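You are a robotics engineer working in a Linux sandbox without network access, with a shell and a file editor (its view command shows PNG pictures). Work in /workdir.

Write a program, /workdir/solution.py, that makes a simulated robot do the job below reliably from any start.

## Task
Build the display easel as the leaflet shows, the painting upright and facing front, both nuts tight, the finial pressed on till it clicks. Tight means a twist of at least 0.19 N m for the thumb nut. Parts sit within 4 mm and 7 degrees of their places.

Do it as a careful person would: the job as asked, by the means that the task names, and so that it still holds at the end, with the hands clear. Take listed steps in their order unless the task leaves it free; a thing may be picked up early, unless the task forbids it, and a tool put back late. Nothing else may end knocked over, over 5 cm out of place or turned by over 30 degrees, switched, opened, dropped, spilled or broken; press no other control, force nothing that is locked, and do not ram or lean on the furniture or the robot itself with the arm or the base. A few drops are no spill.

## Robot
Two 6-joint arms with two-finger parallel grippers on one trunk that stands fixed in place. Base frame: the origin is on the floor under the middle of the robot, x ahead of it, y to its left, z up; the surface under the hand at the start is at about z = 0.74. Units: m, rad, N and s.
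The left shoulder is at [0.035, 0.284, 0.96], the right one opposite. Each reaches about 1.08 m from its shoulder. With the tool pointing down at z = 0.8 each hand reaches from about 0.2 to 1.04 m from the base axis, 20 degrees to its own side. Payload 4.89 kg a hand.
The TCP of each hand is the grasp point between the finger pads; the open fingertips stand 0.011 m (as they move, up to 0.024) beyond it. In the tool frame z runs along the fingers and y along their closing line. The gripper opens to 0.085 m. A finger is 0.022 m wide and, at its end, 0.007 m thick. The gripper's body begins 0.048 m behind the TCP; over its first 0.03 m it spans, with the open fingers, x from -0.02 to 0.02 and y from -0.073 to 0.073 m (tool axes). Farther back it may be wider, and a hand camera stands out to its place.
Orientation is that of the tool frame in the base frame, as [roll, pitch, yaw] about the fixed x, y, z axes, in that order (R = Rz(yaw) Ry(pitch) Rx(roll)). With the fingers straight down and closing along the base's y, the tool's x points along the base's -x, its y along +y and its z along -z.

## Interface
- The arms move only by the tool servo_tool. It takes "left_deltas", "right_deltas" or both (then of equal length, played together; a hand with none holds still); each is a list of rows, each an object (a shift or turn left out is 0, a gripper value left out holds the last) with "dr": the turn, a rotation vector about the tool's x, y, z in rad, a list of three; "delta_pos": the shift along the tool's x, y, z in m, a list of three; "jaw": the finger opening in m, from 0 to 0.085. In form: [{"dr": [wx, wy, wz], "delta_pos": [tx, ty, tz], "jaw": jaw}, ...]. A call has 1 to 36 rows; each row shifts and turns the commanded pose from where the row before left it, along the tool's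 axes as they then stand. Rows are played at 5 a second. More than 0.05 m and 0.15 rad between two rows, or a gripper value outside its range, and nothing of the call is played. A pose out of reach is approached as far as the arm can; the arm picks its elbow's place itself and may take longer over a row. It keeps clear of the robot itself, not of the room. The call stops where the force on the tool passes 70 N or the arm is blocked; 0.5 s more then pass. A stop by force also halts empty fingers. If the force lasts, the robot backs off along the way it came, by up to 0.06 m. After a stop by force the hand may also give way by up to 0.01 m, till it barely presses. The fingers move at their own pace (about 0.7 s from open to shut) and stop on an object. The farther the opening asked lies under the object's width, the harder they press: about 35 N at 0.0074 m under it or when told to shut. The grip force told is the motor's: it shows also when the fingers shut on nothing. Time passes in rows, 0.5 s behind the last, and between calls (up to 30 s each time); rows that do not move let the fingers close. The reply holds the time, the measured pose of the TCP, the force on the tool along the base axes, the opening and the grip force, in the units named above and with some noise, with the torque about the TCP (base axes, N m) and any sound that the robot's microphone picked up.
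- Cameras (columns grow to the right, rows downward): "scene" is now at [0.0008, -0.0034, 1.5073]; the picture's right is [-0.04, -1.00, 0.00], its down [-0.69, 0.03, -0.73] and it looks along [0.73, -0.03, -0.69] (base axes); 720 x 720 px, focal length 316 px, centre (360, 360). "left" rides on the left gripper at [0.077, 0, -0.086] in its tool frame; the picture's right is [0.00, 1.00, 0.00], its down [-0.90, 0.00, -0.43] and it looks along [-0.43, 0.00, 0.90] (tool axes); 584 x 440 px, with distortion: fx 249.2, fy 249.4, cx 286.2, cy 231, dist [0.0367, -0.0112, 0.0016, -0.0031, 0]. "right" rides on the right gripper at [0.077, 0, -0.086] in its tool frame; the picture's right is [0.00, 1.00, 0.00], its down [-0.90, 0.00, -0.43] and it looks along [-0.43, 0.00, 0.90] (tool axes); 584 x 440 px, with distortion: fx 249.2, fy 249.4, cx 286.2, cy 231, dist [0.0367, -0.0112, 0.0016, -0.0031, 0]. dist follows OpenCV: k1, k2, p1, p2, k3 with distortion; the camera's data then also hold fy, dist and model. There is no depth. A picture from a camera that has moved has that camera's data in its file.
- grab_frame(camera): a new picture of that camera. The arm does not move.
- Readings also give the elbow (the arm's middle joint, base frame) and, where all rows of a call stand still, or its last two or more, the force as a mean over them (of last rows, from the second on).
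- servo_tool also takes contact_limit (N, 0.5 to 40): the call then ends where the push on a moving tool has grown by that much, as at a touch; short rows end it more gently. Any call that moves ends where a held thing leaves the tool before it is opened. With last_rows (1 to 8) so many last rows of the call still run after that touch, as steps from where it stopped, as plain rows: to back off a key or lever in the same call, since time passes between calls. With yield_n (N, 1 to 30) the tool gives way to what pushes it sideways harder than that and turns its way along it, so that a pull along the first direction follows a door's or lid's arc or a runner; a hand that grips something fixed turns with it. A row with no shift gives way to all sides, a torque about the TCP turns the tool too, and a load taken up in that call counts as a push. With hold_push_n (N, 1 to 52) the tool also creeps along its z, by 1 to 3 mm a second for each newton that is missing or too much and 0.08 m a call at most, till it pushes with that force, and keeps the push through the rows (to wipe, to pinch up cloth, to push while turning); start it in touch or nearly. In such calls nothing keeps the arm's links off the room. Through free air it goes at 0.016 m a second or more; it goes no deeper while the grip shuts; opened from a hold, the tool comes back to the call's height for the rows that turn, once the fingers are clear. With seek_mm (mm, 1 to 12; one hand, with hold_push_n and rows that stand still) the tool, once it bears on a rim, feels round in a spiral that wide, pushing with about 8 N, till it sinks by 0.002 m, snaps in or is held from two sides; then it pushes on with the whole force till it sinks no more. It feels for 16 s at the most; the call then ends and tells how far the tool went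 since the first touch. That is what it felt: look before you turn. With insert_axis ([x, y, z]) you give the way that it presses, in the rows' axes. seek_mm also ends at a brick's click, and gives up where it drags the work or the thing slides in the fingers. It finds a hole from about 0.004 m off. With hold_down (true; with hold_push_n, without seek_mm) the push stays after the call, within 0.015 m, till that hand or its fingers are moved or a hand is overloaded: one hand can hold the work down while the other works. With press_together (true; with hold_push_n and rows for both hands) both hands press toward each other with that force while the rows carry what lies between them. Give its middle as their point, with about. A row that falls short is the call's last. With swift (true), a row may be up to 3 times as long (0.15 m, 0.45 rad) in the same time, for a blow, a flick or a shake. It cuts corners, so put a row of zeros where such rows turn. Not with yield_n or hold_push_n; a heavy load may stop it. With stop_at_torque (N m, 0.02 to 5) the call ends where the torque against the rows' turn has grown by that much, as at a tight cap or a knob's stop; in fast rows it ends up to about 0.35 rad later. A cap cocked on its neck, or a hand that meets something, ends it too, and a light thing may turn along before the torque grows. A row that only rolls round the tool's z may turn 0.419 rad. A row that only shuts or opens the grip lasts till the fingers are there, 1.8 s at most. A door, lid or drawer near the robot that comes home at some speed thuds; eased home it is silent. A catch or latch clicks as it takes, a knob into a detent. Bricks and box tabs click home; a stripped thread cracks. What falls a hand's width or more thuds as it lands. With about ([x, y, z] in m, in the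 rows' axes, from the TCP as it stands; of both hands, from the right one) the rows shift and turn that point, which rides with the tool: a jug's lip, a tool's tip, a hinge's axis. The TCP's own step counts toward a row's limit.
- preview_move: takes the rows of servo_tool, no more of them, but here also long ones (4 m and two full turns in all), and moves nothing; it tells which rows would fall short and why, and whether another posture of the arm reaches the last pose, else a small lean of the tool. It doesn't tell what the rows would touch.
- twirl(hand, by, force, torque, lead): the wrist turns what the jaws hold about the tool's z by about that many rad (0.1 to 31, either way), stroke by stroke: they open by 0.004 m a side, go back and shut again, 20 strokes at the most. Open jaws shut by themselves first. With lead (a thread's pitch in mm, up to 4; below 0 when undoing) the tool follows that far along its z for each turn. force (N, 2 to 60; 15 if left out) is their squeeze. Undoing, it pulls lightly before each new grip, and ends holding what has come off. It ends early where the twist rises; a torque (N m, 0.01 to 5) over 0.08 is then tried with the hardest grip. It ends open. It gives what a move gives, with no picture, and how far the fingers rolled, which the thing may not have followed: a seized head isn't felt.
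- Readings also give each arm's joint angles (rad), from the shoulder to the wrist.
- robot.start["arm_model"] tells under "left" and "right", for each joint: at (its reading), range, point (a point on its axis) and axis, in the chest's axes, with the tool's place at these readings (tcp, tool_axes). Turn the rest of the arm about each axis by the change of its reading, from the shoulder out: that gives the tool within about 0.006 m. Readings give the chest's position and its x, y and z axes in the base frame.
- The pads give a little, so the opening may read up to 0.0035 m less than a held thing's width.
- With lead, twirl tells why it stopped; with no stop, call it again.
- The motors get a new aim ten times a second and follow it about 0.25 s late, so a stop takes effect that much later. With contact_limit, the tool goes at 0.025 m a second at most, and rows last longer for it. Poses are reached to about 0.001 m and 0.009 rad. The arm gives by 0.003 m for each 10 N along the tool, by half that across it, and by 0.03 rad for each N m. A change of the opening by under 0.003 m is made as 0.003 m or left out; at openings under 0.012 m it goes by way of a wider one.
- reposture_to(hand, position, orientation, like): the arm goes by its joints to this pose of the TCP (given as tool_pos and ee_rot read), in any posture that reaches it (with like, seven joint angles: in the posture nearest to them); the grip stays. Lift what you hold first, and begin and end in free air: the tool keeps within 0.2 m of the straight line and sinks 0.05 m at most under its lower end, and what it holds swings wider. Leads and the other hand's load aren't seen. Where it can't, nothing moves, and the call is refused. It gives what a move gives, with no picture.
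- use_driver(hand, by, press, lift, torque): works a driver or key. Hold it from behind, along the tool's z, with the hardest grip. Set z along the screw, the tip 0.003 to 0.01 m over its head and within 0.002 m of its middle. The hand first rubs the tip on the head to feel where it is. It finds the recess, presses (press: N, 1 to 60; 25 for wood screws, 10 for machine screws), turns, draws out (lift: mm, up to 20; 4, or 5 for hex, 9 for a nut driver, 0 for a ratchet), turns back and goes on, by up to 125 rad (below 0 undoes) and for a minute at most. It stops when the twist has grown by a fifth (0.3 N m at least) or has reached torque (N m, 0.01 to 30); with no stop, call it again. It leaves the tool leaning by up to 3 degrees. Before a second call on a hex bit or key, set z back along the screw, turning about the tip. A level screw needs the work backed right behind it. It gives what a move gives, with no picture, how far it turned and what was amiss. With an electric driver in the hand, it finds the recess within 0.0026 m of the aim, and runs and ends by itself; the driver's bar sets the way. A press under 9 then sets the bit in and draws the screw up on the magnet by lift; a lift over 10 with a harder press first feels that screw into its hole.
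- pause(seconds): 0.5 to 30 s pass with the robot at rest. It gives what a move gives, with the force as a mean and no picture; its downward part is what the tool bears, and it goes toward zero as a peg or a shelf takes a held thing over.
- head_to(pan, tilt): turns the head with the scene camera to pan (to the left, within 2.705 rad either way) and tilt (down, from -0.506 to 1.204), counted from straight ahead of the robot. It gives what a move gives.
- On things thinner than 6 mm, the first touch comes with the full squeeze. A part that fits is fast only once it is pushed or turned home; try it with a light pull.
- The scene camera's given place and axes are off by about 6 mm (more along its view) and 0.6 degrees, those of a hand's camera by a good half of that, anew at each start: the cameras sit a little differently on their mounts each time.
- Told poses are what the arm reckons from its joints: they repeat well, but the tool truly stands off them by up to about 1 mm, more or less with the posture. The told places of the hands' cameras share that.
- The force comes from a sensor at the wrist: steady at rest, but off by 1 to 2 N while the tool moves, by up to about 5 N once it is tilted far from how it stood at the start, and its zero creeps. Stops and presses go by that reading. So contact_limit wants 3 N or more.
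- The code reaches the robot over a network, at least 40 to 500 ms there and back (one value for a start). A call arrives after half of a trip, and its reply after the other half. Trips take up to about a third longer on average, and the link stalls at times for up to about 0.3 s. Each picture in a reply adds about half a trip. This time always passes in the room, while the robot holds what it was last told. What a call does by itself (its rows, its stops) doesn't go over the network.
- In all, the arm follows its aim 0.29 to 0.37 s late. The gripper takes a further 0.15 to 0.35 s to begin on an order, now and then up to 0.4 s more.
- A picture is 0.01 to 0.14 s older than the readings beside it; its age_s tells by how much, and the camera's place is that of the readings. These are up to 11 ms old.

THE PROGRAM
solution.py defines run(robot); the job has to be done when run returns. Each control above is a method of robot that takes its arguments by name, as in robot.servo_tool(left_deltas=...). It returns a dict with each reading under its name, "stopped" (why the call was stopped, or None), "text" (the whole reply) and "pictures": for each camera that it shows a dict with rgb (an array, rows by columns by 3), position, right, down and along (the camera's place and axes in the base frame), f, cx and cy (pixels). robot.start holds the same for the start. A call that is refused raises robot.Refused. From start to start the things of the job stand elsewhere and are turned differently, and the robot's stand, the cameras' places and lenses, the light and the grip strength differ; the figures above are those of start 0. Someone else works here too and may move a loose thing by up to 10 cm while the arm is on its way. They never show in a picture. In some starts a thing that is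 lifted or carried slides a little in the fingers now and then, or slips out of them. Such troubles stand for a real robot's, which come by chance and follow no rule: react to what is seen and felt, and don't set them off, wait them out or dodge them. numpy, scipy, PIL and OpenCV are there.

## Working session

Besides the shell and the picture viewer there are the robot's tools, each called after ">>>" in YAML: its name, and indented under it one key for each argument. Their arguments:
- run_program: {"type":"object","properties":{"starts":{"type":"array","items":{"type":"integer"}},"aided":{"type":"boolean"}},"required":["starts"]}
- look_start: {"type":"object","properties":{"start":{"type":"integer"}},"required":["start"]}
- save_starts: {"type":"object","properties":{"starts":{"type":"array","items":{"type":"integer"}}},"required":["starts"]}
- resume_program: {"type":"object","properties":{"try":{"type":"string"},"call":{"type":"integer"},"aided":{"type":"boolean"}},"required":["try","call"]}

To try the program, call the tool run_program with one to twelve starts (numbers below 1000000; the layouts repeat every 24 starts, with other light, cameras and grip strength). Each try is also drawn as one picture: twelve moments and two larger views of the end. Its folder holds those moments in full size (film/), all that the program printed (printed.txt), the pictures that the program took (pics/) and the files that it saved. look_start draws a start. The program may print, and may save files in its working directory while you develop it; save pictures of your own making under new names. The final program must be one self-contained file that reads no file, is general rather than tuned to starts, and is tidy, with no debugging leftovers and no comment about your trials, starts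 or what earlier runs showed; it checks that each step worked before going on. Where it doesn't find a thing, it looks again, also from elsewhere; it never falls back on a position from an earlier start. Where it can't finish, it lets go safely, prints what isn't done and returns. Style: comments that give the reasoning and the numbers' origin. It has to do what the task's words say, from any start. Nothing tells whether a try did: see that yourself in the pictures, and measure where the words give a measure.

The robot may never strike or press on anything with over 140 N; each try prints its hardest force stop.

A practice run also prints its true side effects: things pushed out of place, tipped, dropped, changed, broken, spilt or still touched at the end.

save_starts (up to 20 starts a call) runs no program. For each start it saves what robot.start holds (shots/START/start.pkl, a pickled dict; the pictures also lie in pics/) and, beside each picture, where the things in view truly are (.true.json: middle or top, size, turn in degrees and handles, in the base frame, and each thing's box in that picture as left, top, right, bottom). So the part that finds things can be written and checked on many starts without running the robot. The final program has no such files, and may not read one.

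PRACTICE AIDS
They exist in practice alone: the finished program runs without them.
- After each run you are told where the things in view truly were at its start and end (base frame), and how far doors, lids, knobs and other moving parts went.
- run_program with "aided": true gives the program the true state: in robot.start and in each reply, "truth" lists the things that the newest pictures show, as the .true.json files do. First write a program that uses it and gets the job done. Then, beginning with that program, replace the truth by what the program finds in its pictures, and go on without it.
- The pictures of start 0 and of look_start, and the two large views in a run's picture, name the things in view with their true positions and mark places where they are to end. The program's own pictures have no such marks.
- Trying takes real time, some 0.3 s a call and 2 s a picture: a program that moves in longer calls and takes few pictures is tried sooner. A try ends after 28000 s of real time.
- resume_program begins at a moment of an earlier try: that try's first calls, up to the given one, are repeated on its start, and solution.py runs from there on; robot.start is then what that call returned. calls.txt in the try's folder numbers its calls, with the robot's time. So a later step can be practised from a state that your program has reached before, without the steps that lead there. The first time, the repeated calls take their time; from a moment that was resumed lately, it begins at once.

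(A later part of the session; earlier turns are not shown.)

```bash
cd /workdir; cat src/f_motion.py src/g_grasp.py
```

```text
# ------------------------------------------------------------------------------------------------
# Moving
# ------------------------------------------------------------------------------------------------

TABLE_BOX = Block((560, 1500), 900, (600, TABLE)).box
CAMERA_IN_TOOL = shift(77, 0, -86) @ ry(-25.5) @ rz(90)
ROW_SHIFT, ROW_TURN, ROWS_PER_CALL = 48, 8.3, 36       # just inside servo_tool's limits


class Arm:
    def __init__(self, side):
        self.side, self.sign = side, 1 if side == 'left' else -1
        self.home = shift(560, self.sign * 400, 1020) @ pointing()
        self.pose = self.opening = self.force = self.torque = None
        self.part = self.grasp = None       # what it holds, and how
        self.source = None                  # the pose from which it took that part
        self.in_hand = None                 # that part's pose in the tool's frame

    def at_home(self):
        return norm(difference(self.pose, self.home)) < 20

    def boxes(self, pose=None):
        pose = self.pose if pose is None else pose
        joints = solve_joints(self.side, pose)
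        hand = (finger_boxes(self.opening) + HAND_BODY).moved(pose)
        return hand if joints is None else hand + link_boxes(self.side, joints)

    def clearance(self, pose, opening, obstacles):
        """Room round the arm at a pose. The body and the links are modelled more roughly than the
        fingers, so they are given more."""
        joints = solve_joints(self.side, pose)
        if joint_margin(joints) < 0:
            return -np.inf
        return min(finger_boxes(opening).moved(pose).gap(obstacles), HAND_BODY.moved(pose).gap(obstacles) - 1,
                   link_boxes(self.side, joints).gap(obstacles) - 10)

    def path(self, start, end, straight=False):
        """Rows' poses from one pose to another, along a line or with the joints moving evenly."""
        first, last = solve_joints(self.side, start), solve_joints(self.side, end)
        if np.allclose(start, end):
            return []
        if not straight and (first is None or last is None):
            return None
        pace = 0.75 if self.part else 1     # loads are carried more slowly
        count = 2
        while True:
            poses = [start @ twist(difference(start, end) * f) if straight
                     else arm_frames(self.side, first + (last - first) * f)[-1] for f in eased(count)]
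            steps = np.array([difference(a, b) for a, b in zip([start, *poses], poses)])
            excess = max(norm(steps[:, :3], axis=1).max() / ROW_SHIFT, norm(steps[:, 3:], axis=1).max() / ROW_TURN)
            if excess <= pace:
                return poses
            count = int(count * excess / pace) + 1

    def tool_for(self, pose):
        """Where the TCP has to be for the held part to be at a pose."""
        return pose @ inv(self.in_hand)


def eased(count):
    """Fractions of a move that starts and ends softly."""
    return (1 - np.cos(np.linspace(0, np.pi, count + 1)[1:])) / 2


class Route:
    """Plans a free move of one arm. Each way of doing so gives the rows' poses, or None."""

    CLEARINGS = [(0, 0), (0, 50), (60, 50), (0, 120), (120, 120), (0, 220), (200, 220)]     # back and up

    def __init__(self, arm, goal, opening, obstacles):
        self.arm, self.goal, self.opening, self.obstacles = arm, goal, max(opening, arm.opening), obstacles
        self.ends = [(pose[:3, 3], max(self.room(pose), -20)) for pose in (arm.pose, goal)]

    def room(self, pose):
        arm = self.arm
        load = arm.part.shape.boxes.moved(pose @ arm.in_hand).gap(self.obstacles) if arm.part else np.inf
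        return min(load, arm.clearance(pose, self.opening, self.obstacles))

    def fits(self, poses):
        """The ends may lie close to things; away from them, 15 mm of room are asked for."""
        return poses is not None and all(
            self.room(pose) >= min(15, *(free - 1 + 0.1 * norm(pose[:3, 3] - end) for end, free in self.ends))
            for pose in poses)

    def plain(self):
        """Where the direct way is blocked, the hand first draws clear, comes in last, or goes by its home."""
        arm, goal = self.arm, self.goal

        def clearings(end):
            poses = (shift(-back, 0, up) @ end for back, up in self.CLEARINGS)
            return [pose for pose in poses if self.fits(arm.path(end, pose, straight=True))]

        pairs = sorted(itertools.product(clearings(arm.pose), clearings(goal)),
                       key=lambda pair: norm(pair[0] - arm.pose) + norm(pair[1] - goal))
        for by_home, (first, last) in itertools.product((False, True), pairs):
            legs = [arm.path(*leg) for leg in itertools.pairwise([first, *[arm.home][:by_home], last])]
            if all(map(self.fits, legs)):
                return [*arm.path(arm.pose, first, straight=True), *itertools.chain(*legs),
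                        *arm.path(last, goal, straight=True), goal]
        return None

    def low(self):
        """What slips should not fall far, nor off the table. So a load for the easel's top crosses
        the table low, and rises beside the easel, well back from the table's edge."""
        arm, goal = self.arm, self.goal
        if not arm.part or goal[2, 3] - arm.pose[2, 3] < 200:
            return None
        for back, lift, aside, over in itertools.product((80, 40), (5, 30), (150, 210, 270), (0, 25)):
            start, above = shift(z=lift) @ arm.pose, shift(z=over) @ goal
            high = shift(back, arm.sign * aside) @ above
            foot = shift(z=start[2, 3] - high[2, 3]) @ high
            legs = [arm.path(*leg) for leg in itertools.pairwise([arm.pose, start, foot, high, above, goal])]
            if all(map(self.fits, legs)):
                return [*itertools.chain(*legs), goal]
        return None

    def winding(self):
        """Grows two trees of short random steps, one from each end, until they can be joined."""
        arm, random = self.arm, np.random.default_rng(0)
        trees = [[arm.pose]], [[self.goal]]
        for turn in range(600):
            tree, facing = trees[turn % 2], trees[1 - turn % 2]
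            stops = tree[random.integers(len(tree))]
            swing = twist(np.r_[0, 0, 0, random.normal(0, (8, 8, 20))])
            pose = arm.home if random.random() < 0.15 else shift(*random.normal((-20, 0, 25), 50)) @ stops[-1] @ swing
            if self.fits(arm.path(stops[-1], pose)):
                tree.append([*stops, pose])
                nearest = min(facing, key=lambda others: norm(difference(pose, others[-1])))
                if self.fits(arm.path(pose, nearest[-1])):
                    stops = (tree[-1] + nearest[::-1])[::-1 if turn % 2 else 1]
                    return [*itertools.chain(*(arm.path(*leg) for leg in itertools.pairwise(stops))), self.goal]
        return None


class Rig:
    """The robot, and what is known to stand round it."""

    def __init__(self, robot):
        self.robot = robot
        self.left, self.right = self.arms = Arm('left'), Arm('right')
        self.mounts = {camera: np.eye(4) for camera in ('left', 'right', 'scene')}
        self.things, self.sounds = [], ''
        self.read(robot.start)

    def other(self, arm):
        return self.right if arm is self.left else self.left

    def read(self, reply):
        for arm in self.arms:
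            axes = Rotation.from_euler('xyz', reply[f'{arm.side}_ee_rot']).as_matrix()
            arm.pose = frame(axes, 1000 * np.array(reply[f'{arm.side}_tool_pos']))
            arm.opening = 1000 * reply[f'{arm.side}_grip_width']
            arm.force = np.array(reply[f'{arm.side}_wrist_force'])
            arm.torque = np.array(reply[f'{arm.side}_ft_torque'])
            if arm.part:
                arm.part.pose = arm.pose @ arm.in_hand
        self.sounds += str(reply.get('heard') or '')
        return reply

    def steady_force(self, arm):
        return np.array(self.read(self.robot.pause(seconds=0.6))[f'{arm.side}_mean force'])

    def view(self, camera, picture=None):
        picture = picture or self.robot.grab_frame(camera=camera)['pictures'][camera]
        return View(camera, picture, self.mounts[camera], self.left.boxes() + self.right.boxes())

    def obstacles(self, without=()):
        return TABLE_BOX + boxes_of(thing for thing in self.things if thing not in without)

    def play(self, arm, poses, opening=None, **options):
        """Runs the TCP through some poses, one a row. Tells whether it got through unstopped.

        The rows start from the measured pose, so that each move also makes up for the last one's
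        shortfall."""
        steps = [difference(a, b) for a, b in zip([arm.pose, *poses], poses)]
        rows = [{'delta_pos': (step[:3] / 1000).tolist(), 'dr': np.radians(step[3:]).tolist()} for step in steps]
        if rows and opening is not None:
            rows[0]['jaw'] = float(np.clip(opening, 0, FULL_OPEN)) / 1000
        for first in range(0, len(rows), ROWS_PER_CALL):
            reply = self.read(self.robot.servo_tool(
                **{f'{arm.side}_deltas': rows[first:first + ROWS_PER_CALL]}, **options))
            self.check_hold(arm, reply)
            if reply['stopped']:
                return False
        return True

    def check_hold(self, arm, reply):
        if arm.part and ('left the tool' in (reply['stopped'] or '') or arm.opening < 2):
            part, arm.part = arm.part, None
            raise Astray(part)

    def slide(self, arm, goal, speed=100, **options):
        """Moves in a straight line at about some mm a second."""
        step = difference(arm.pose, goal)
        count = int(max(norm(step[:3]) / (speed / 5), norm(step[3:]) / min(ROW_TURN, speed / 15))) + 1
        return self.play(arm, [arm.pose @ twist(step * (k + 1) / count) for k in range(count)], **options)

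    def settle(self, arm, goal):
        """Comes to a pose closely: the joints' friction leaves up to a millimetre each time."""
        self.slide(arm, goal, speed=50)
        point = apply(arm.in_hand, (0, 0, 0)) if arm.part else np.zeros(3)
        for _ in range(3):
            if norm(apply(arm.pose, point) - apply(goal, point)) < 0.3:
                break
            self.slide(arm, goal, speed=50)

    def set_jaws(self, arm, opening):
        self.read(self.robot.servo_tool(**{f'{arm.side}_deltas': [{'jaw': min(opening, FULL_OPEN) / 1000}]}))

    def route(self, arm, goal, opening=0):
        return Route(arm, goal, opening, self.obstacles([arm.part]) + self.other(arm).boxes())

    def travel(self, arm, goal, opening=None):
        route = self.route(arm, goal, opening or 0)
        poses = route.low() or route.plain()
        if not poses:
            if not self.other(arm).part:
                self.park(self.other(arm))
            route = self.route(arm, goal, opening or 0)
            poses = route.plain() or route.winding()
        if not poses:
            raise Trouble(f'no free way for the {arm.side} arm')
        if not self.play(arm, poses, opening):
            raise Trouble(f'the {arm.side} arm was stopped on its way')

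    def park(self, *arms):
        """Takes some arms home; one that is hemmed in by the other goes second."""
        for plan, arm in itertools.product((Route.plain, Route.plain, Route.winding), arms):
            if not arm.at_home():
                self.play(arm, plan(self.route(arm, arm.home)) or [])

    def aim(self, arm, point, azimuth, elevation, distance=200, avoid=Boxes()):
        """Points an empty hand's camera at a point, as nearly as it can from the given direction
        (azimuth 0 looks away from the robot, 90 to its left), and out of some room that the other
        arm is going to need. Returns the view, or None."""
        others = self.obstacles() + self.other(arm).boxes()
        changes = sorted(itertools.product(range(-40, 41, 10), range(-10, 41, 10), (0, 30, 60, 120)),
                         key=lambda change: abs(change[0]) + abs(change[1]) + change[2] / 3)
        for turn, rise, back in changes:
            # The point is put 5 degrees off the camera's axis, on the side away from the fingers.
            eye = point - (distance + back) * (rz(azimuth + turn) @ ry(elevation + rise))[:3, 0]
            pose = shift(*eye) @ pointing(azimuth + turn, 69.5 - elevation - rise) @ shift(*-CAMERA_IN_TOOL[:3, 3])
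            if (joint_margin(solve_joints(arm.side, pose)) > 3 and arm.clearance(pose, FULL_OPEN, others) > 15
                    and arm.clearance(pose, FULL_OPEN, avoid) > 6
                    and not self.other(arm).boxes().hide(eye, np.array([point]), 5)):
                poses = self.route(arm, pose, FULL_OPEN).plain()
                if poses and self.play(arm, poses, FULL_OPEN):
                    return self.view(arm.side)
        return None


# ------------------------------------------------------------------------------------------------
# Choosing grasps
# ------------------------------------------------------------------------------------------------

@dataclass
class Hold:
    """A place on a part at which the jaws can close."""
    point: tuple                # midway between the pads, in the part's frame
    width: float
    reach: float                # how far the pads' lowest corner goes below the point
    across: float = 90          # direction of closing, as a heading in the part's frame
    tilt: float = 0             # the best tilt of the tool when picking up
    tilts: range = range(-60, 61, 5)
    slack: float = 7            # room on each side when open
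    cost: float = 0
    direct: bool = True         # good enough to put the part in with, and not only to move it about

    @property
    def opening(self):
        return self.width + 2 * self.slack


# The pads stay 1.5 mm above the table. Ledge, painting and rail are held 43 mm from the middle,
# so that the hand passes between the mast and an upright.
POST_HOLDS = [Hold((0, 0, z), 20, 5.5, 0, -12, range(-42, 61, 6), slack, abs(z - 148) / 30 + 7 / slack)
              for z in (148, 170, 120) for slack in (7, 3.5)]
POST_HOLDS += [Hold((0, 0, z), 14, 8.5, 90, -12, range(-42, 61, 6), cost=3) for z in (148, 170)]    # on its edge
POST_HOLDS += [Hold((0, 0, z), width, reach, across, 0, range(-60, 61, 15), 4.5, 4 + abs(z - 100) / 30, False)
               for z in (15, 50, 85, 185) for width, reach, across in ((20, 5.5, 0), (14, 8.5, 90))]
STEEP = [*range(-60, -24, 5), *range(25, 61, 5)]
HOLDS = {
    # One finger's corner dips into a socket, the other finger takes the back face.
    'base': [Hold((x, 53.7, BASE_TOP), 42.7, 9, tilt=35, tilts=(-65, -50, -35, 35, 50, 65), slack=3.4, cost=cost)
             for x, cost in ((0, 0), (-POST_X, 8), (POST_X, 8))],
    'upright': POST_HOLDS,
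    'mast': POST_HOLDS,
    # The pads keep 4 mm from the walls of the pegs' rest, which begin right behind the head.
    'peg': [Hold((0, y, 0), 16, 6.4, 0, 30, tilts, slack, 7 / slack) for slack in (7, 3.5)
            for y, tilts in ((-50, STEEP), (-54, range(-20, 21, 10)))],
    'ledge': [Hold((x, -39.7, 18), 6.5, 5, slack=4) for x in (43, -43)]
             + [Hold((x, -25.2, 10), 35.5, 7, cost=3) for x in (43, -43)]
             + [Hold((0, 6, 10), 42, 7, 0, cost=3, direct=False)],        # by its collar, to turn it over
    'clamp': [Hold((0, -26, 16), 52, 9, 0, tilt=10), Hold((0, -4, 16), 42, 9, 0, tilt=30, cost=1),
              Hold((0, -10, 16), 52, 9, cost=3)],
    'rail': [Hold((x, 0, 6), 30, 4.5) for x in (43, -43)],
    # The wrist can only screw on a nut that it holds along its own axis.
    'nut': [Hold((0, 0, 8.5), 25.5, 6, across, tilts=[0]) for across in range(0, 180, 45)]
           + [Hold((0, 0, 7), 25.5, 5.5, across, tilts=range(-60, 61, 15), cost=1, direct=False)
              for across in (0, 45, 90)],
    'finial': [Hold((0, 0, 18), 25, 8, across, tilts=range(-60, 61, 10)) for across in range(0, 180, 45)],
    'painting': [Hold((x, 0, 91), 16, 10, tilts=range(-20, 21, 10), slack=8) for x in (43, -43)],
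}
RETREAT = 40        # how far the hand draws back along its fingers once it has let go
HALF_TURN = [np.eye(4), rz(180)]
ANY_TURN = [rz(angle) for angle in range(0, 180, 30)]
ALIKE = {'upright': HALF_TURN, 'mast': HALF_TURN, 'rail': HALF_TURN, 'nut': ANY_TURN, 'finial': ANY_TURN}


@dataclass
class Grasp:
    arm: Arm
    hold: Hold
    alike: np.ndarray           # the turn of the part into itself under which the hold is meant
    in_hand: np.ndarray
    lean: float                 # a far painting is tipped toward the robot before the jaws shut
    cost: float

    @property
    def direct(self):
        """A part that lies askew would turn in the closing jaws."""
        return self.hold.direct and abs((self.in_hand @ rz(self.hold.across))[1, 0]) > np.cos(np.radians(3))

    def approach(self, pose):
        """The tool's pose when the fingers first stand round the part."""
        leaning = shift(z=92) @ rx(1.45 * self.lean) @ shift(z=-92)     # about the painting's top
        return pose @ leaning @ self.alike @ inv(self.in_hand)

    def tool(self, pose):
        """The tool's pose when the jaws shut."""
        leaning = shift(y=-10) @ rx(self.lean) @ shift(y=10)            # about its lower edge
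        return pose @ leaning @ self.alike @ inv(self.in_hand)

    def picking(self, pose):
        return [standoff(self.approach(pose)), self.approach(pose), self.tool(pose)]


def tool_on(hold, pose, flip, tilt):
    """The tool's pose for a hold, such that the pads' overlap is centred on the hold's point."""
    closing = (pose @ rz(hold.across))[:3, 0]
    if abs(closing[2]) > 0.25:
        return None
    sine, cosine = abs(np.sin(np.radians(tilt))), np.cos(np.radians(tilt))
    # Level with the point, a line crosses the pad: from its low side to its end or its other side.
    width = min(2 * PAD_HALF, hold.reach / max(sine, 1e-6))
    depth = (hold.reach - width * sine / 2) / cosine
    axes = pointing(heading(closing) - 90 + flip, tilt)
    return shift(*apply(pose, hold.point)) @ axes @ shift(
        -np.sign(tilt) * (PAD_HALF - width / 2), 0, depth - fingertip(hold.width))


def standoff(tool, distance=35):
    """The pose from which a grasp is approached: back along the fingers, and up."""
    return shift(z=0.6 * distance) @ tool @ shift(z=-distance)


def strain(arm, *tools):
    """A cost for poses near the arm's limits or with the wrist wound up; infinite beyond them."""
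    cost = 0
    for tool in tools:
        joints = solve_joints(arm.side, tool)
        if joint_margin(joints) < 2:
            return np.inf
        cost += max(0, 15 - joint_margin(joints)) / 10 + (joints[5] / 130) ** 2
    return cost / len(tools)


def grasps_at(arms, kind, pose):
    """All grasps within reach on a part at a pose, whatever may be in their way."""
    for arm, alike, hold, flip in itertools.product(arms, ALIKE.get(kind, FLAT), HOLDS[kind], (0, 180)):
        for tilt, lean in itertools.product(hold.tilts, (0, 8, 15, 22) if kind == 'painting' else (0,)):
            tool = tool_on(hold, pose @ alike, flip, tilt)
            if tool is not None:
                grasp = Grasp(arm, hold, alike, inv(tool) @ pose @ alike, lean,
                              hold.cost + abs(tilt - hold.tilt) / 12 + lean / 10 + 3 * arms.index(arm))
                grasp.cost += strain(arm, *grasp.picking(pose))
                if np.isfinite(grasp.cost):
                    yield grasp


def has_room(grasp, kind, tools, obstacles):
    """Whether the open hand is clear of some obstacles at some poses, and of the part it takes."""
    if kind != 'base':      # whose grasp reaches into a socket
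        hand = finger_boxes(grasp.hold.opening) + HAND_BODY
        if SHAPES[kind].boxes.moved(grasp.in_hand).gap(hand) < 0.5:
            return False
    return all(grasp.arm.clearance(tool, grasp.hold.opening, obstacles) > 1 for tool in tools)


def best_grasp(grasps, kind, pose, around, goals, around_goals):
    """The cheapest of some grasps that can take a part at a pose and bring it to each of some others."""
    def total(grasp):
        tools = [goal @ inv(grasp.in_hand) for goal in goals]
        tools.append(tools[0] @ shift(z=-RETREAT))
        turn = norm(difference(grasp.tool(pose), tools[0])[3:])
        return grasp.cost + strain(grasp.arm, *tools) + turn / 360, tools

    for (cost, tools), grasp in sorted(((total(grasp), grasp) for grasp in grasps), key=lambda item: item[0][0]):
        if not np.isfinite(cost):
            break
        if has_room(grasp, kind, grasp.picking(pose), around) and has_room(grasp, kind, tools, around_goals):
            return grasp
    return None
```

```bash
cd /workdir; cat src/h_table.py
```

```text
# ------------------------------------------------------------------------------------------------
# Work on the table: finding things, picking them up, and making room
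# ------------------------------------------------------------------------------------------------

WOODEN = ['base', 'ledge', 'rail', 'upright', 'upright', 'mast']
SMALL = ['clamp', 'painting', 'peg', 'peg', 'finial', 'nut', 'nut']
# The agreement is 0.5 to 0.8 for a thing rightly placed, and mostly under 0.35 if not. Shadow can
# halve it, so less is asked of a thing that is expected than of one that is searched for.
SURE, LIKELY, FAINT = 0.42, 0.25, 0.15
# The tool tilts 60 degrees either way, so one grasp rights a thing by this much in the cosine of its
# tilt. That can bring the fingers' corners lower than the thing, which is then let go over a gap.
MOST_GAIN, GAPS = 1.6, (0, 5, 10)
MOUNT_SPREAD = (3, 3, 4.5, 0.3, 0.3, 0.3)       # of a hand camera, a good half of the scene camera's

# Where the hands look at the table from: x, y to the hand's own side, z, yaw toward that side,
# tilt. The first four cover what is in reach, with turns that show how each camera is mounted.
LOOKOUTS = [(800, 360, 1040, 0, -8), (840, 180, 1000, -80, 0), (830, 290, 980, 40, 5),
            (880, 330, 1000, 0, 20), (700, 480, 1000, 60, 0), (680, 200, 1000, -30, -5)]


class Bench:
    """The loose parts on the table."""

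    def __init__(self, rig):
        self.rig = rig
        self.loose = []
        self.missing = []               # the kinds that have to be looked for
        self.last_seen = np.zeros(3)    # where the latest of them went astray
        self.failed = []                # tool poses at which a part could not be taken
        self.first_views = []
        self.free = None                # grid cells on which something may be set down
        self.reserved = Boxes()         # but for the room that the base needs on its way

    def look_round(self, arms, lookouts):
        for arm in arms:
            for x, y, z, yaw, tilt in lookouts:
                for rise in (0, 70):
                    pose = shift(x - rise, arm.sign * (y + rise), z + rise) @ pointing(arm.sign * yaw, tilt)
                    if arm.clearance(pose, FULL_OPEN, self.rig.obstacles()) > 20:
                        self.rig.travel(arm, pose, FULL_OPEN)
                        yield self.rig.view(arm.side)
                        break
            self.rig.park(arm)

    def survey(self):
        rig = self.rig
        self.first_views = [rig.view(camera, picture) for camera, picture in rig.robot.start['pictures'].items()]
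        self.first_views += self.look_round(rig.arms, LOOKOUTS[:4])
        self.calibrate(self.first_views)
        table = TableMap(self.first_views)
        for kind in WOODEN + SMALL:
            if kind == SMALL[0]:
                rig.things += filter(None, [table.find_leaflet(rig.things)])    # whose drawings could mislead
            part = table.find(kind, rig.things)
            if part and table.agreement(part, rig.things) > SURE:
                self.add(part)
            else:
                self.missing.append(kind)

    def calibrate(self, views):
        """The cameras sit some mm off their told places. Seen from several sides, the long wooden
        parts tell by how much. Each view is first free to find the right edges by itself; the
        views of one camera are then made to share one correction."""
        before = {view.camera: (view, view.pose) for view in views}
        mounts = [Freedom([view for view in views if view.camera == camera],
                          np.array(MOUNT_SPREAD) * (2 if camera == 'scene' else 1)) for camera in before]
        for _ in range(3):
            table, parts = TableMap(views), []
            for kind in WOODEN:
                parts += filter(None, [table.find(kind, parts)])
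            singles = [Freedom([view], MOUNT_SPREAD) for view in views]
            freedoms = singles + [lying(part) for part in parts] + mounts
            Fit(views, parts, freedoms)
            for _ in range(2):
                for single in singles:
                    single.narrow(6)
                fit = Fit(views, parts, freedoms, search=False)
            if all(fit.agreement(part) > SURE + 0.1 for part in parts):
                break
        for camera, (view, pose) in before.items():
            self.rig.mounts[camera] = self.rig.mounts[camera] @ inv(pose) @ view.pose

    def map_table(self):
        """Notes where things may be set down, and the stands under the painting and the pegs,
        which have to stay where they are."""
        painting, = self.of_kind('painting')
        if painting.pose[0, 1] < 0:
            painting.pose = painting.pose @ rz(180)
        guesses = {'holder': [painting.pose],
                   'rest': [peg.pose @ shift(x, -22) for peg in self.of_kind('peg') for x in (-24, 24)]}
        for kind, poses in guesses.items():
            stands = [Part(kind, shift(*pose[:2, 3], TABLE) @ rz(heading(pose[:, 0]))) for pose in poses]
            self.rig.things.append(max(stands, key=lambda stand: Fit(
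                self.first_views, [stand], [lying(stand, 1)], self.rig.things).agreement(stand)))
        bare = TableMap(self.first_views).bare | covered(self.loose, margin=15)
        self.free = cv2.morphologyEx(bare.astype(np.uint8), cv2.MORPH_CLOSE, np.ones((7, 7), np.uint8)) > 0
        self.first_views = []

    def of_kind(self, kind):
        return [part for part in self.loose if part.kind == kind]

    def add(self, part):
        self.rig.things.append(part)
        self.loose.append(part)

    def lose(self, part):
        self.rig.things.remove(part)
        self.loose.remove(part)
        self.missing.append(part.kind)
        self.last_seen = part.middle

    def arms_by(self, point):
        """Both arms, the nearer one first."""
        return self.rig.arms if point[1] > 0 else self.rig.arms[::-1]

    def look_closely(self, part):
        """Two near views of a part, from different sides."""
        views = []
        for arm, azimuth in itertools.product(self.arms_by(part.middle), (-45, 45)):
            if len(views) < 2:
                views += filter(None, [self.rig.aim(arm, part.middle, azimuth, 55)])
        self.rig.park(*self.rig.arms)
        return views

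    def look_for(self, kind):
        """Looks from more and more places, and closely at what seems to be the part. Returns it,
        with the map that shows it. At last a likely match will do, as grasping it checks it."""
        rig, views, suspects = self.rig, [], []
        tall = [thing for thing in rig.things if thing.middle[2] > TABLE + 40]
        rounds = itertools.product((LOOKOUTS[:3], LOOKOUTS[3:]), self.arms_by(self.last_seen))
        for (lookouts, arm), enough in zip(rounds, (SURE, SURE, SURE, LIKELY)):
            views += [*self.look_round([arm], lookouts), rig.view('scene')]
            for _ in range(3):
                table = TableMap(views, tall)
                part = table.find(kind, rig.things, fallen=True)
                if not part or any(norm(part.middle - suspect.middle) < 50 for suspect in suspects):
                    if part and table.agreement(part, rig.things) > enough:
                        return part, table
                    break
                suspects.append(part)
                views += self.look_closely(part)
        raise Trouble(f'the {kind} is nowhere to be seen')

    def search(self):
        """Finds the missing parts, and measures afresh the neighbours that they may have struck."""
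        while self.missing:
            part, table = self.look_for(self.missing[0])
            self.missing.pop(0)
            neighbours = [other for other in self.loose if other.boxes.gap(part.boxes) < 40]
            self.add(part)
            for other in neighbours:
                if table.agreement(other, self.rig.things, 2) < LIKELY:
                    self.lose(other)

    def still_there(self, part, view, reach):
        """Measures a part afresh in a close view; it may have moved by about the reach. The hand's
        shadow weakens the edges: weak ones move nothing, and the colour has to bear them out."""
        trial = Part(part.kind, part.pose)
        others = [thing for thing in self.rig.things if thing is not part]
        agreement = Fit([view], [trial], [lying(trial, reach)], others).agreement(trial)
        if agreement < FAINT or norm(trial.middle - part.middle) > 3 * reach:
            return False
        if agreement > LIKELY:
            part.pose = trial.pose
        return part.kind == 'painting' or view.filled(trial) > 0.9

    def right_way_round(self, post, view):
        """Seen from afar, a post looks much alike end for end."""
        others = [thing for thing in self.rig.things if thing is not post]
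        trials = [Part(post.kind, post.pose @ shift(*post.shape.middle) @ rx(turn) @ shift(*-post.shape.middle))
                  for turn in (0, 180)]
        as_known, reversed_ = (Fit([view], [trial], [lying(trial, 3)], others).agreement(trial) for trial in trials)
        return as_known > reversed_ - 0.15

    def grasps(self, arms, kind, pose):
        """The grasps within reach, but for any like one that has failed."""
        return [grasp for grasp in grasps_at(arms, kind, pose)
                if all(norm(difference(grasp.tool(pose), tool)) > 12 for tool in self.failed)]

    def take_hold(self, part, grasp):
        """Closes in on a part by stages, with a look at each: it may be moved at the last moment."""
        rig, arm, hold = self.rig, grasp.arm, grasp.hold
        rig.travel(arm, standoff(grasp.approach(part.pose)), hold.opening + 1.3 * grasp.lean)
        view = rig.view(arm.side)
        seen = self.still_there(part, view, 3) and (part.kind not in POST_KINDS or self.right_way_round(part, view))
        if seen:
            rig.slide(arm, standoff(grasp.approach(part.pose), 14))
            seen = self.still_there(part, rig.view(arm.side), 1.5)
        approach, tool = grasp.picking(part.pose)[1:]
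        if seen:
            rig.slide(arm, standoff(approach, 13))
            rig.slide(arm, approach, 20, contact_limit=12)
            seen = norm(difference(arm.pose, approach)[:3]) < 3 and self.still_there(part, rig.view(arm.side), 1.5)
        if seen and grasp.lean:
            rig.set_jaws(arm, hold.opening + 4)
            rig.slide(arm, tool, 25, contact_limit=10)
        if seen:
            rig.set_jaws(arm, 0)
        if not (seen and -6 < arm.opening - hold.width < 1.5):
            self.failed.append(tool)
            rig.set_jaws(arm, max(hold.opening, arm.opening))
            rig.slide(arm, standoff(approach))
            raise Astray(part)
        arm.part, arm.grasp, arm.in_hand, arm.source = part, grasp, grasp.in_hand, tool @ grasp.in_hand

    def pick(self, part, grasp):
        """A painting that was tipped is drawn out of its holder along its own height."""
        self.take_hold(part, grasp)
        arm = grasp.arm
        self.rig.slide(arm, shift(*25 * arm.source[:3, 2] if grasp.lean else (0, 0, 20)) @ arm.pose, 50)

    def let_go(self, arm):
        arm.part = None
        self.rig.set_jaws(arm, arm.grasp.hold.opening)

    def set_down(self, arm, pose):
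        rig, part, tool = self.rig, arm.part, arm.tool_for(pose)
        rig.travel(arm, shift(z=20) @ tool)
        rig.slide(arm, shift(z=-2) @ tool, 15, contact_limit=5)
        self.let_go(arm)
        part.pose = pose
        rig.slide(arm, arm.pose @ shift(z=-RETREAT))

    def has_place(self, part, others, room):
        return part.boxes.gap(others) > room and self.free[covered([part], margin=12)].all()

    def spots(self, part, rest):
        """Free poses on the table for a part: near at hand and facing the robot first."""
        others = boxes_of(thing for thing in self.rig.things if thing is not part) + self.reserved
        turns = [0] if part.kind in ROUND_KINDS and rest[2, 2] == 1 else range(-180, 180, 30)
        places = itertools.product(range(640, 900, 25), range(-550, 551, 25), turns)
        for x, y, turn in sorted(places, key=lambda place: (abs(place[0] - 720) + abs(place[1] - part.middle[1])) / 2
                                 + abs(place[2])):
            placed = Part(part.kind, resting(part.kind, rest, x, y, turn - 90))
            if self.has_place(placed, others, 28):      # room for a finger
                yield placed.pose

    def clear_grasps(self, part, pose):
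        """The grasps that nothing would be in the way of, if the part lay at some pose."""
        around = self.rig.obstacles([part])
        return (grasp for grasp in self.grasps(self.arms_by(part.middle), part.kind, pose)
                if has_room(grasp, part.kind, grasp.picking(pose), around))

    def can_right(self, part, pose):
        """Whether a hand could turn a part toward the right way up, if it lay at some pose."""
        around, grasps = self.rig.obstacles([part]), list(self.clear_grasps(part, pose))
        rest = next(rest for rest in RESTS[part.kind] if rest[2, 2] - pose[2, 2] < MOST_GAIN)
        x, y, _ = Part(part.kind, pose).middle
        goals = (shift(z=GAPS[-1]) @ resting(part.kind, rest, x, y, yaw) for yaw in range(0, 360, 60))
        return any(best_grasp(grasps, part.kind, pose, around, [goal], around) for goal in goals)

    def shift_to(self, part, poses, wanted, gap=0):
        """Moves a part to the first wanted pose to which a hand can bring it, if there is one. It is
        let go with some gap left under it."""
        around, grasps = self.rig.obstacles([part]), list(self.clear_grasps(part, part.pose))
        for pose in itertools.islice(poses, 300) if grasps else ():
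            goals = [shift(z=gap) @ pose, shift(z=40) @ pose]
            grasp = best_grasp(grasps, part.kind, part.pose, around, goals, around)
            if grasp and wanted(pose):
                self.pick(part, grasp)
                self.set_down(grasp.arm, goals[0])
                part.pose = pose
                return True
        return False

    def slide_base(self, base, way):
        """The base can only be gripped 54 mm off its middle, where its 7 N would twist it out of a
        weak grip. So it stays on the table, raised just as far as the arm and the pads give under that
        load, which takes the friction off. A half turn may take more than one grasp."""
        rig = self.rig

        def stretch(grasp):
            around = rig.obstacles([base]) + rig.other(grasp.arm).boxes()
            for count, pose in enumerate(way):
                tools = grasp.tool(pose), grasp.tool(pose) @ shift(z=-RETREAT)
                if not (np.isfinite(strain(grasp.arm, *tools)) and has_room(grasp, 'base', tools, around)):
                    return way[:count]
            return way

        def merit(grasp):
            count = len(stretch(grasp))
            return count > 0, -grasp.hold.cost, count, -grasp.cost

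        while way:
            rig.park(*rig.arms)
            grasp = max(self.clear_grasps(base, base.pose), key=merit, default=None)
            poses = grasp and stretch(grasp)
            if not poses:
                self.drag(base)
            arm = grasp.arm
            self.take_hold(base, grasp)
            arrived = rig.play(arm, [arm.tool_for(shift(z=3) @ pose) for pose in [base.pose, *poses]])
            self.let_go(arm)
            rig.slide(arm, arm.pose @ shift(z=-RETREAT))
            if not arrived:
                raise Astray(base)
            base.pose, way = poses[-1], way[len(poses):]

    def drag(self, part):
        """Slides a part to where it can be grasped, with the shut fingers pressing on its middle.
        These reach farther than a grasp does, and need no room beside the part."""
        rig = self.rig
        around, others = rig.obstacles([part]), boxes_of(thing for thing in rig.things if thing is not part)
        room = min(part.boxes.gap(others), 5) - 2
        for distance, angle in itertools.product((60, 110, 160), sorted(range(0, 360, 30), key=lambda a: abs(a - 180))):
            moves = [shift(*rz(angle)[:3, 0] * length) for length in np.linspace(0, distance, 9)]
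            if not (all(self.has_place(Part(part.kind, move @ part.pose), others, room) for move in moves[1:])
                    and any(self.clear_grasps(part, moves[-1] @ part.pose))):
                continue
            for tilt, yaw, arm in itertools.product((30, 45, 60, 15), (0, -30, 30, -60, 60), self.arms_by(part.middle)):
                tool = shift(*part.middle) @ pointing(yaw, tilt) @ inv(LOWER_EDGE)
                if all(arm.clearance(shift(z=4) @ move @ tool, 0, around) > 2 for move in moves):
                    rig.travel(arm, shift(z=45) @ tool, 0)
                    rig.slide(arm, tool, 15, contact_limit=8)
                    rig.slide(arm, shift(z=-1) @ moves[-1] @ arm.pose, 40)
                    rig.slide(arm, shift(z=35) @ arm.pose)
                    part.pose = moves[-1] @ part.pose
                    raise Astray(part)      # it may have turned, or stayed behind
        raise Trouble(f'no way to move the {part.kind}')

    def put_away(self, arm):
        """Lays what an arm holds back on the table."""
        part, around = arm.part, self.rig.obstacles([arm.part])
        near = [arm.source] if norm(arm.source[:3, 3] - part.pose[:3, 3]) < 40 else []
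        for pose in itertools.chain(near, *(self.spots(part, rest) for rest in RESTS.get(part.kind, FLAT))):
            for alike in ALIKE.get(part.kind, FLAT):
                tools = [arm.tool_for(pose @ alike) @ shift(z=-back) for back in (0, RETREAT)]
                if all(arm.clearance(tool, arm.grasp.hold.opening, around) > 0 for tool in tools):
                    return self.set_down(arm, pose @ alike)
        raise Trouble(f'no place to put the {part.kind} down')
```

```bash
cd /workdir; cat src/i_build.py src/k_run.py
```

```text
# ------------------------------------------------------------------------------------------------
# Building
# ------------------------------------------------------------------------------------------------

@dataclass
class Step:
    name: str
    kind: str
    side: str           # the hand that does it best
    seat: np.ndarray    # the part's place, in the base's frame
    depth: float        # how far it goes from where it first meets the easel
    looks: tuple        # azimuth and elevation of the other hand's views, for that hand on the right

    def before_seat(self, distance):
        """Pegs go in from the front, all else from above."""
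        return self.seat @ (shift(y=-distance) if self.kind == 'peg' else shift(z=distance))


def on_post(x, z):
    return shift(x, POST_Y, SOCKET_FLOOR + z)


PEG_TOP = PEG_HOLE + 5.2
CLAMP_Z = PEG_TOP + 101
RAIL_TOP = SHOULDER + 12
SOCKET_LOOKS, TOP_LOOKS = ((70, 30), (120, 35)), ((30, 15), (110, 15))
STEPS = [
    # From left to right, so that no post hides the next socket from the right hand's camera.
    Step('left upright', 'upright', 'left', on_post(-POST_X, 0), BASE_TOP - SOCKET_FLOOR, SOCKET_LOOKS),
    Step('mast', 'mast', 'left', on_post(0, 0), BASE_TOP - SOCKET_FLOOR, SOCKET_LOOKS),
    Step('right upright', 'upright', 'left', on_post(POST_X, 0), BASE_TOP - SOCKET_FLOOR, SOCKET_LOOKS),
    Step('right peg', 'peg', 'right', on_post(POST_X, PEG_HOLE) @ shift(y=-7), 17.5, ((65, 20),)),
    Step('left peg', 'peg', 'right', on_post(-POST_X, PEG_HOLE) @ shift(y=-7), 17.5, ((65, 20),)),
    Step('ledge', 'ledge', 'right', on_post(0, PEG_TOP), PIN_TIP - PEG_TOP, TOP_LOOKS),
    # Nothing guides the painting sideways, so it is last watched from the front.
    Step('painting', 'painting', 'right', on_post(0, PEG_TOP + 9) @ shift(y=-27.6) @ rx(-7), 14,
         ((60, 20), (10, 15))),
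    Step('clamp', 'clamp', 'right', on_post(0, CLAMP_Z), PIN_TIP - CLAMP_Z, ((60, 15), (120, 15))),
    Step('rail', 'rail', 'right', on_post(0, SHOULDER), PIN_TIP - SHOULDER, TOP_LOOKS),
    Step('left nut', 'nut', 'left', on_post(-POST_X, RAIL_TOP), STUD_TIP - RAIL_TOP, TOP_LOOKS),
    Step('right nut', 'nut', 'left', on_post(POST_X, RAIL_TOP), STUD_TIP - RAIL_TOP, TOP_LOOKS),
    Step('finial', 'finial', 'left', on_post(0, MAST_TOP), PIN_TIP - MAST_TOP, TOP_LOOKS),
]
TIGHT = 0.25        # N m: the 0.19 asked for, and twice the sensor's noise
ATTEMPTS = 6
SITE = np.array([720, 10])      # both hands reach down onto all three posts of a base that stands here


def sliding(start, pivot, turn, end):
    """The base's poses, a row apart, as it slides to a pivot, turns there, and slides on."""
    yaw = heading(start[:, 0])
    stops = np.array([[*start[:2, 3], yaw], [*pivot, yaw], [*pivot, yaw + turn], [*end[:2, 3], yaw + turn]])
    return [shift(x, y, TABLE) @ rz(angle) for first, last in itertools.pairwise(stops)
            for x, y, angle in np.linspace(first, last, int(norm((last - first) / (8, 8, 3))) + 2)[1:]]


class Builder:
    def __init__(self, robot):
        self.rig = Rig(robot)
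        self.bench = Bench(self.rig)
        self.base = self.site = None
        self.built = {}         # the parts on the easel, by the names of their steps
        self.finished = set()   # those steps whose parts are also checked and fast

    # -- Planning --------------------------------------------------------------------------------

    def choose_site(self):
        """Where the base shall stand, facing the robot, with the fewest parts in its way."""
        bench, base = self.bench, self.bench.of_kind('base')[0]
        fixed = [thing for thing in self.rig.things if thing not in bench.loose or thing.kind in STANDS]

        def cost(pose):
            placed = Part('base', pose)
            if not bench.has_place(placed, boxes_of(fixed), 30):
                return np.inf
            in_the_way = sum(placed.boxes.gap(part.boxes) < 18 for part in bench.loose if part is not base)
            # The nuts lie on the left, so it saves handing one over if that hand reaches both studs.
            far_stud = tool_on(HOLDS['nut'][0], pose @ on_post(POST_X + 10, STUD_TIP + 30) @ shift(y=10), 0, 0)
            return in_the_way + min(2, strain(self.rig.left, far_stud)) + (((pose[:2, 3] - SITE) / 55) ** 2).sum()

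        self.site = min((shift(*SITE + (x, y), TABLE) @ rz(-90) for x in range(-30, 61, 10)
                         for y in range(-80, 81, 10)), key=cost)

    def in_the_way(self, base, swept):
        """The things that the base would come closer to on its way, or hem in at its site."""
        return [thing for thing in self.rig.things if thing is not base and (
            thing.boxes.gap(swept, 12) < min(12, thing.boxes.gap(base.boxes) - 2)
            or thing.boxes.gap(Part('base', self.site).boxes) < 18)]

    def choose_way(self, base):
        """The way to the site that asks for the fewest parts to be moved, and none that has to stay."""
        def cost(way):
            things = self.in_the_way(base, boxes_of(Part('base', pose) for pose in way[::-3]))
            stays = sum(thing not in self.bench.loose or thing.kind in STANDS for thing in things)
            return stays, len(things), len(way)

        turn = difference(base.pose, self.site)[5]
        turns = [turn, turn - 360 * np.sign(turn)][:1 + (abs(turn) > 150)]
        pivots = itertools.product(range(680, 921, 30), range(-120, 121, 30))
        return min((sliding(base.pose, *choice, self.site) for choice in itertools.product(pivots, turns)), key=cost)

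    def direct_grasp(self, step, part, pose, ignored=()):
        """A grasp that takes a part from a pose straight to its seat, on the easel as it will then be."""
        site = self.base.pose if self.base else self.site
        earlier = [Part('base', site)] + [Part(done.kind, site @ done.seat) for done in STEPS[:STEPS.index(step)]]
        around = boxes_of(earlier) + self.rig.obstacles(
            [part, *ignored, *self.built.values(), self.base, *self.bench.of_kind('base')])
        way = [site @ step.before_seat(distance) for distance in np.linspace(0, step.depth + 25, 7)]
        arms = sorted(self.rig.arms, key=lambda arm: arm.side != step.side)
        grasps = [grasp for grasp in self.bench.grasps(arms, part.kind, pose) if grasp.direct]
        return best_grasp(grasps, part.kind, pose, around, way, around)

    def make_handy(self, part, step=None):
        """Moves a part to where it is out of the way and can be taken straight to its seat; one that
        lies on its head first has to go on its side. Tells whether there was a way to."""
        bench = self.bench
        step = step or next(step for step in STEPS if step.kind == part.kind and step.name not in self.built)
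        for index, rest in enumerate(RESTS.get(part.kind, FLAT)):
            def wanted(pose):
                return self.direct_grasp(step, part, pose) or (index and bench.can_right(part, pose))

            gain = rest[2, 2] - part.pose[2, 2]
            gaps = GAPS if 0.5 < gain < MOST_GAIN else GAPS[:1] if abs(gain) < 0.2 else ()
            if any(bench.shift_to(part, bench.spots(part, rest), wanted, gap) for gap in gaps):
                return True
        return False

    def free_up(self, part, step=None):
        """Makes a part handy, or else one of the neighbours that keep the fingers from it."""
        gaps = {other: other.boxes.gap(part.boxes) for other in self.bench.loose
                if other is not part and other.kind not in ('base', 'painting')}
        neighbours = sorted((other for other in gaps if gaps[other] < 25), key=gaps.get)
        if not (self.make_handy(part, step) or any(map(self.make_handy, neighbours))):
            self.bench.drag(part)

    def place_base(self):
        bench = self.bench
        base, = bench.of_kind('base')
        self.choose_site()
        way = self.choose_way(base)
        bench.reserved = boxes_of(Part('base', pose) for pose in way[::-3])
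        while blocking := self.in_the_way(base, bench.reserved):
            if blocking[0] not in bench.loose:
                raise Trouble('no way to move the base')
            self.free_up(blocking[0])
        bench.slide_base(base, way)
        bench.reserved = Boxes()
        self.rig.park(*self.rig.arms)
        views = [self.rig.aim(arm, base.middle, -arm.sign * 60, 45, 260) for arm in self.rig.arms]
        self.rig.park(*self.rig.arms)
        if Fit(list(filter(None, views)), [base], [lying(base, 3)], self.rig.things).agreement(base) < LIKELY:
            raise Astray(base)
        bench.loose.remove(base)
        self.base = base

    def fetch_outliers(self):
        """Fetches what the easel would later put out of reach."""
        for part in list(self.bench.loose):
            steps = [step for step in STEPS if step.kind == part.kind]
            if not any(self.direct_grasp(step, part, part.pose, self.bench.loose) for step in steps):
                self.make_handy(part)

    # -- Measuring -------------------------------------------------------------------------------

    def measure(self, views, arm=None, looseness=1.0):
        """Fits the easel, and the part that an arm holds, to some views."""
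        parts = [self.base, *self.built.values()]
        freedoms = [Freedom(parts, np.array((2, 2, 0.2, 0.03, 0.03, 0.8)) * looseness, self.base.pose)]
        freedoms += [Freedom([view], (0.6, 0.6, 0.6, 0.1, 0.1, 0.1)) for view in views]
        if arm:
            # The pads centre a part and square it up; along them it can slide and turn.
            spread = (2, 0.5, 2, 0, 0, 0) if arm.part.kind in ROUND_KINDS else (3, 0.7, 3, 1, 3, 1)
            freedoms.append(Freedom([arm.part], np.array(spread) * looseness, arm.pose))
        for part in self.built.values():
            if part.kind in POST_KINDS:          # they rock in their sockets
                freedoms.append(Freedom([part], (0.2, 0.2, 0.2, 1, 1, 0.7), part.pose @ shift(z=12)))
            else:
                freedoms.append(Freedom([part], (1.2, 1.2, 1, 1.5, 1, 1), part.pose @ shift(*part.shape.middle)))
        fit = Fit(views, parts + [arm.part] * bool(arm) if arm else parts, freedoms, self.rig.things)
        if arm:
            arm.in_hand = inv(arm.pose) @ arm.part.pose
        return fit

    def target(self, step, distance=0):
        """The pose some way before a step's seat, on the easel as it stands. Posts lean, so what
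        goes onto one is placed by that post, but is kept square with the base."""
        pose = self.base.pose @ step.before_seat(distance)
        if step not in STEPS[:3]:
            post = next(post for post in STEPS[:3] if post.seat[0, 3] == step.seat[0, 3])
            pose[:2, 3] = (self.built[post.name].pose @ inv(post.seat) @ step.before_seat(distance))[:2, 3]
        return pose

    def across(self, height):
        """A level frame midway between the uprights, its x running from one to the other."""
        left, right = (apply(self.built[f'{side} upright'].pose, (0, 0, height)) for side in ('left', 'right'))
        return shift(*(left + right)[:2] / 2, TABLE + SOCKET_FLOOR + height) @ rz(heading(right - left))

    def close_in(self, arm, goal):
        """Brings the held part to a pose that depends on the easel, checked by both cameras."""
        rig = self.rig
        for _ in range(4):
            rig.settle(arm, arm.tool_for(goal()))
            self.measure([rig.view('left'), rig.view('right')], arm, 0.3)
            off = difference(goal(), arm.part.pose)
            if norm(off[:3]) < 0.7 and norm(off[3:]) < 0.7:
                break

    def line_up(self, step, arm):
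        """Brings the held part to just short of where it meets the easel."""
        rig, eye = self.rig, self.rig.other(arm)
        rig.travel(arm, arm.tool_for(self.target(step, step.depth + 22)))
        point = self.target(step, step.depth + 8)[:3, 3]
        views, seated = [rig.view(arm.side)], arm.boxes(arm.tool_for(self.target(step)))
        for azimuth, elevation in step.looks:
            views += filter(None, [rig.aim(eye, point, -eye.sign * azimuth, elevation, avoid=seated)])
        if len(views) < 2 or self.measure(views, arm).agreement(arm.part) < FAINT:
            raise Trouble(f'could not make out how the {step.name} is held')
        self.close_in(arm, lambda: self.target(step, step.depth + 5))

    # -- The whole job ---------------------------------------------------------------------------

    def free_hands(self):
        for arm in self.rig.arms:
            if arm.part:
                self.bench.put_away(arm)
        self.rig.park(*self.rig.arms)

    def attempt(self, action, *arguments):
        """After a trouble the hands are freed, and what has gone astray is looked for."""
        for again in range(ATTEMPTS):
            try:
                if again:
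                    self.free_hands()
                self.bench.search()
                return action(*arguments)
            except Exception as trouble:        # also a call that the robot refuses
                print(f'Trouble: {trouble}')
                if isinstance(trouble, Astray):
                    if trouble.part in self.built.values():
                        self.bench.loose.append(self.built.popitem()[1])
                    self.bench.lose(trouble.part)
        raise Trouble('too many attempts have failed')

    def build(self):
        for action in (self.bench.survey, self.bench.map_table, self.place_base, self.fetch_outliers):
            self.attempt(action)
        for step in STEPS:
            if step.kind == 'finial':
                self.attempt(self.snug_pegs)
            self.attempt(self.install, step)
            self.finished.add(step.name)
        print('The finial has clicked, and the easel is built')

    def give_up(self):
        """Lays down what the hands hold, and takes them clear."""
        try:
            self.free_hands()
        except Exception as trouble:
            print(f'Trouble: {trouble}')
        print('Not done: ' + ', '.join(step.name for step in STEPS if step.name not in self.finished))


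def run(robot):
    builder = Builder(robot)
    try:
        builder.build()
    except Exception as trouble:
        print(f'Giving up: {trouble}')
        builder.give_up()
```

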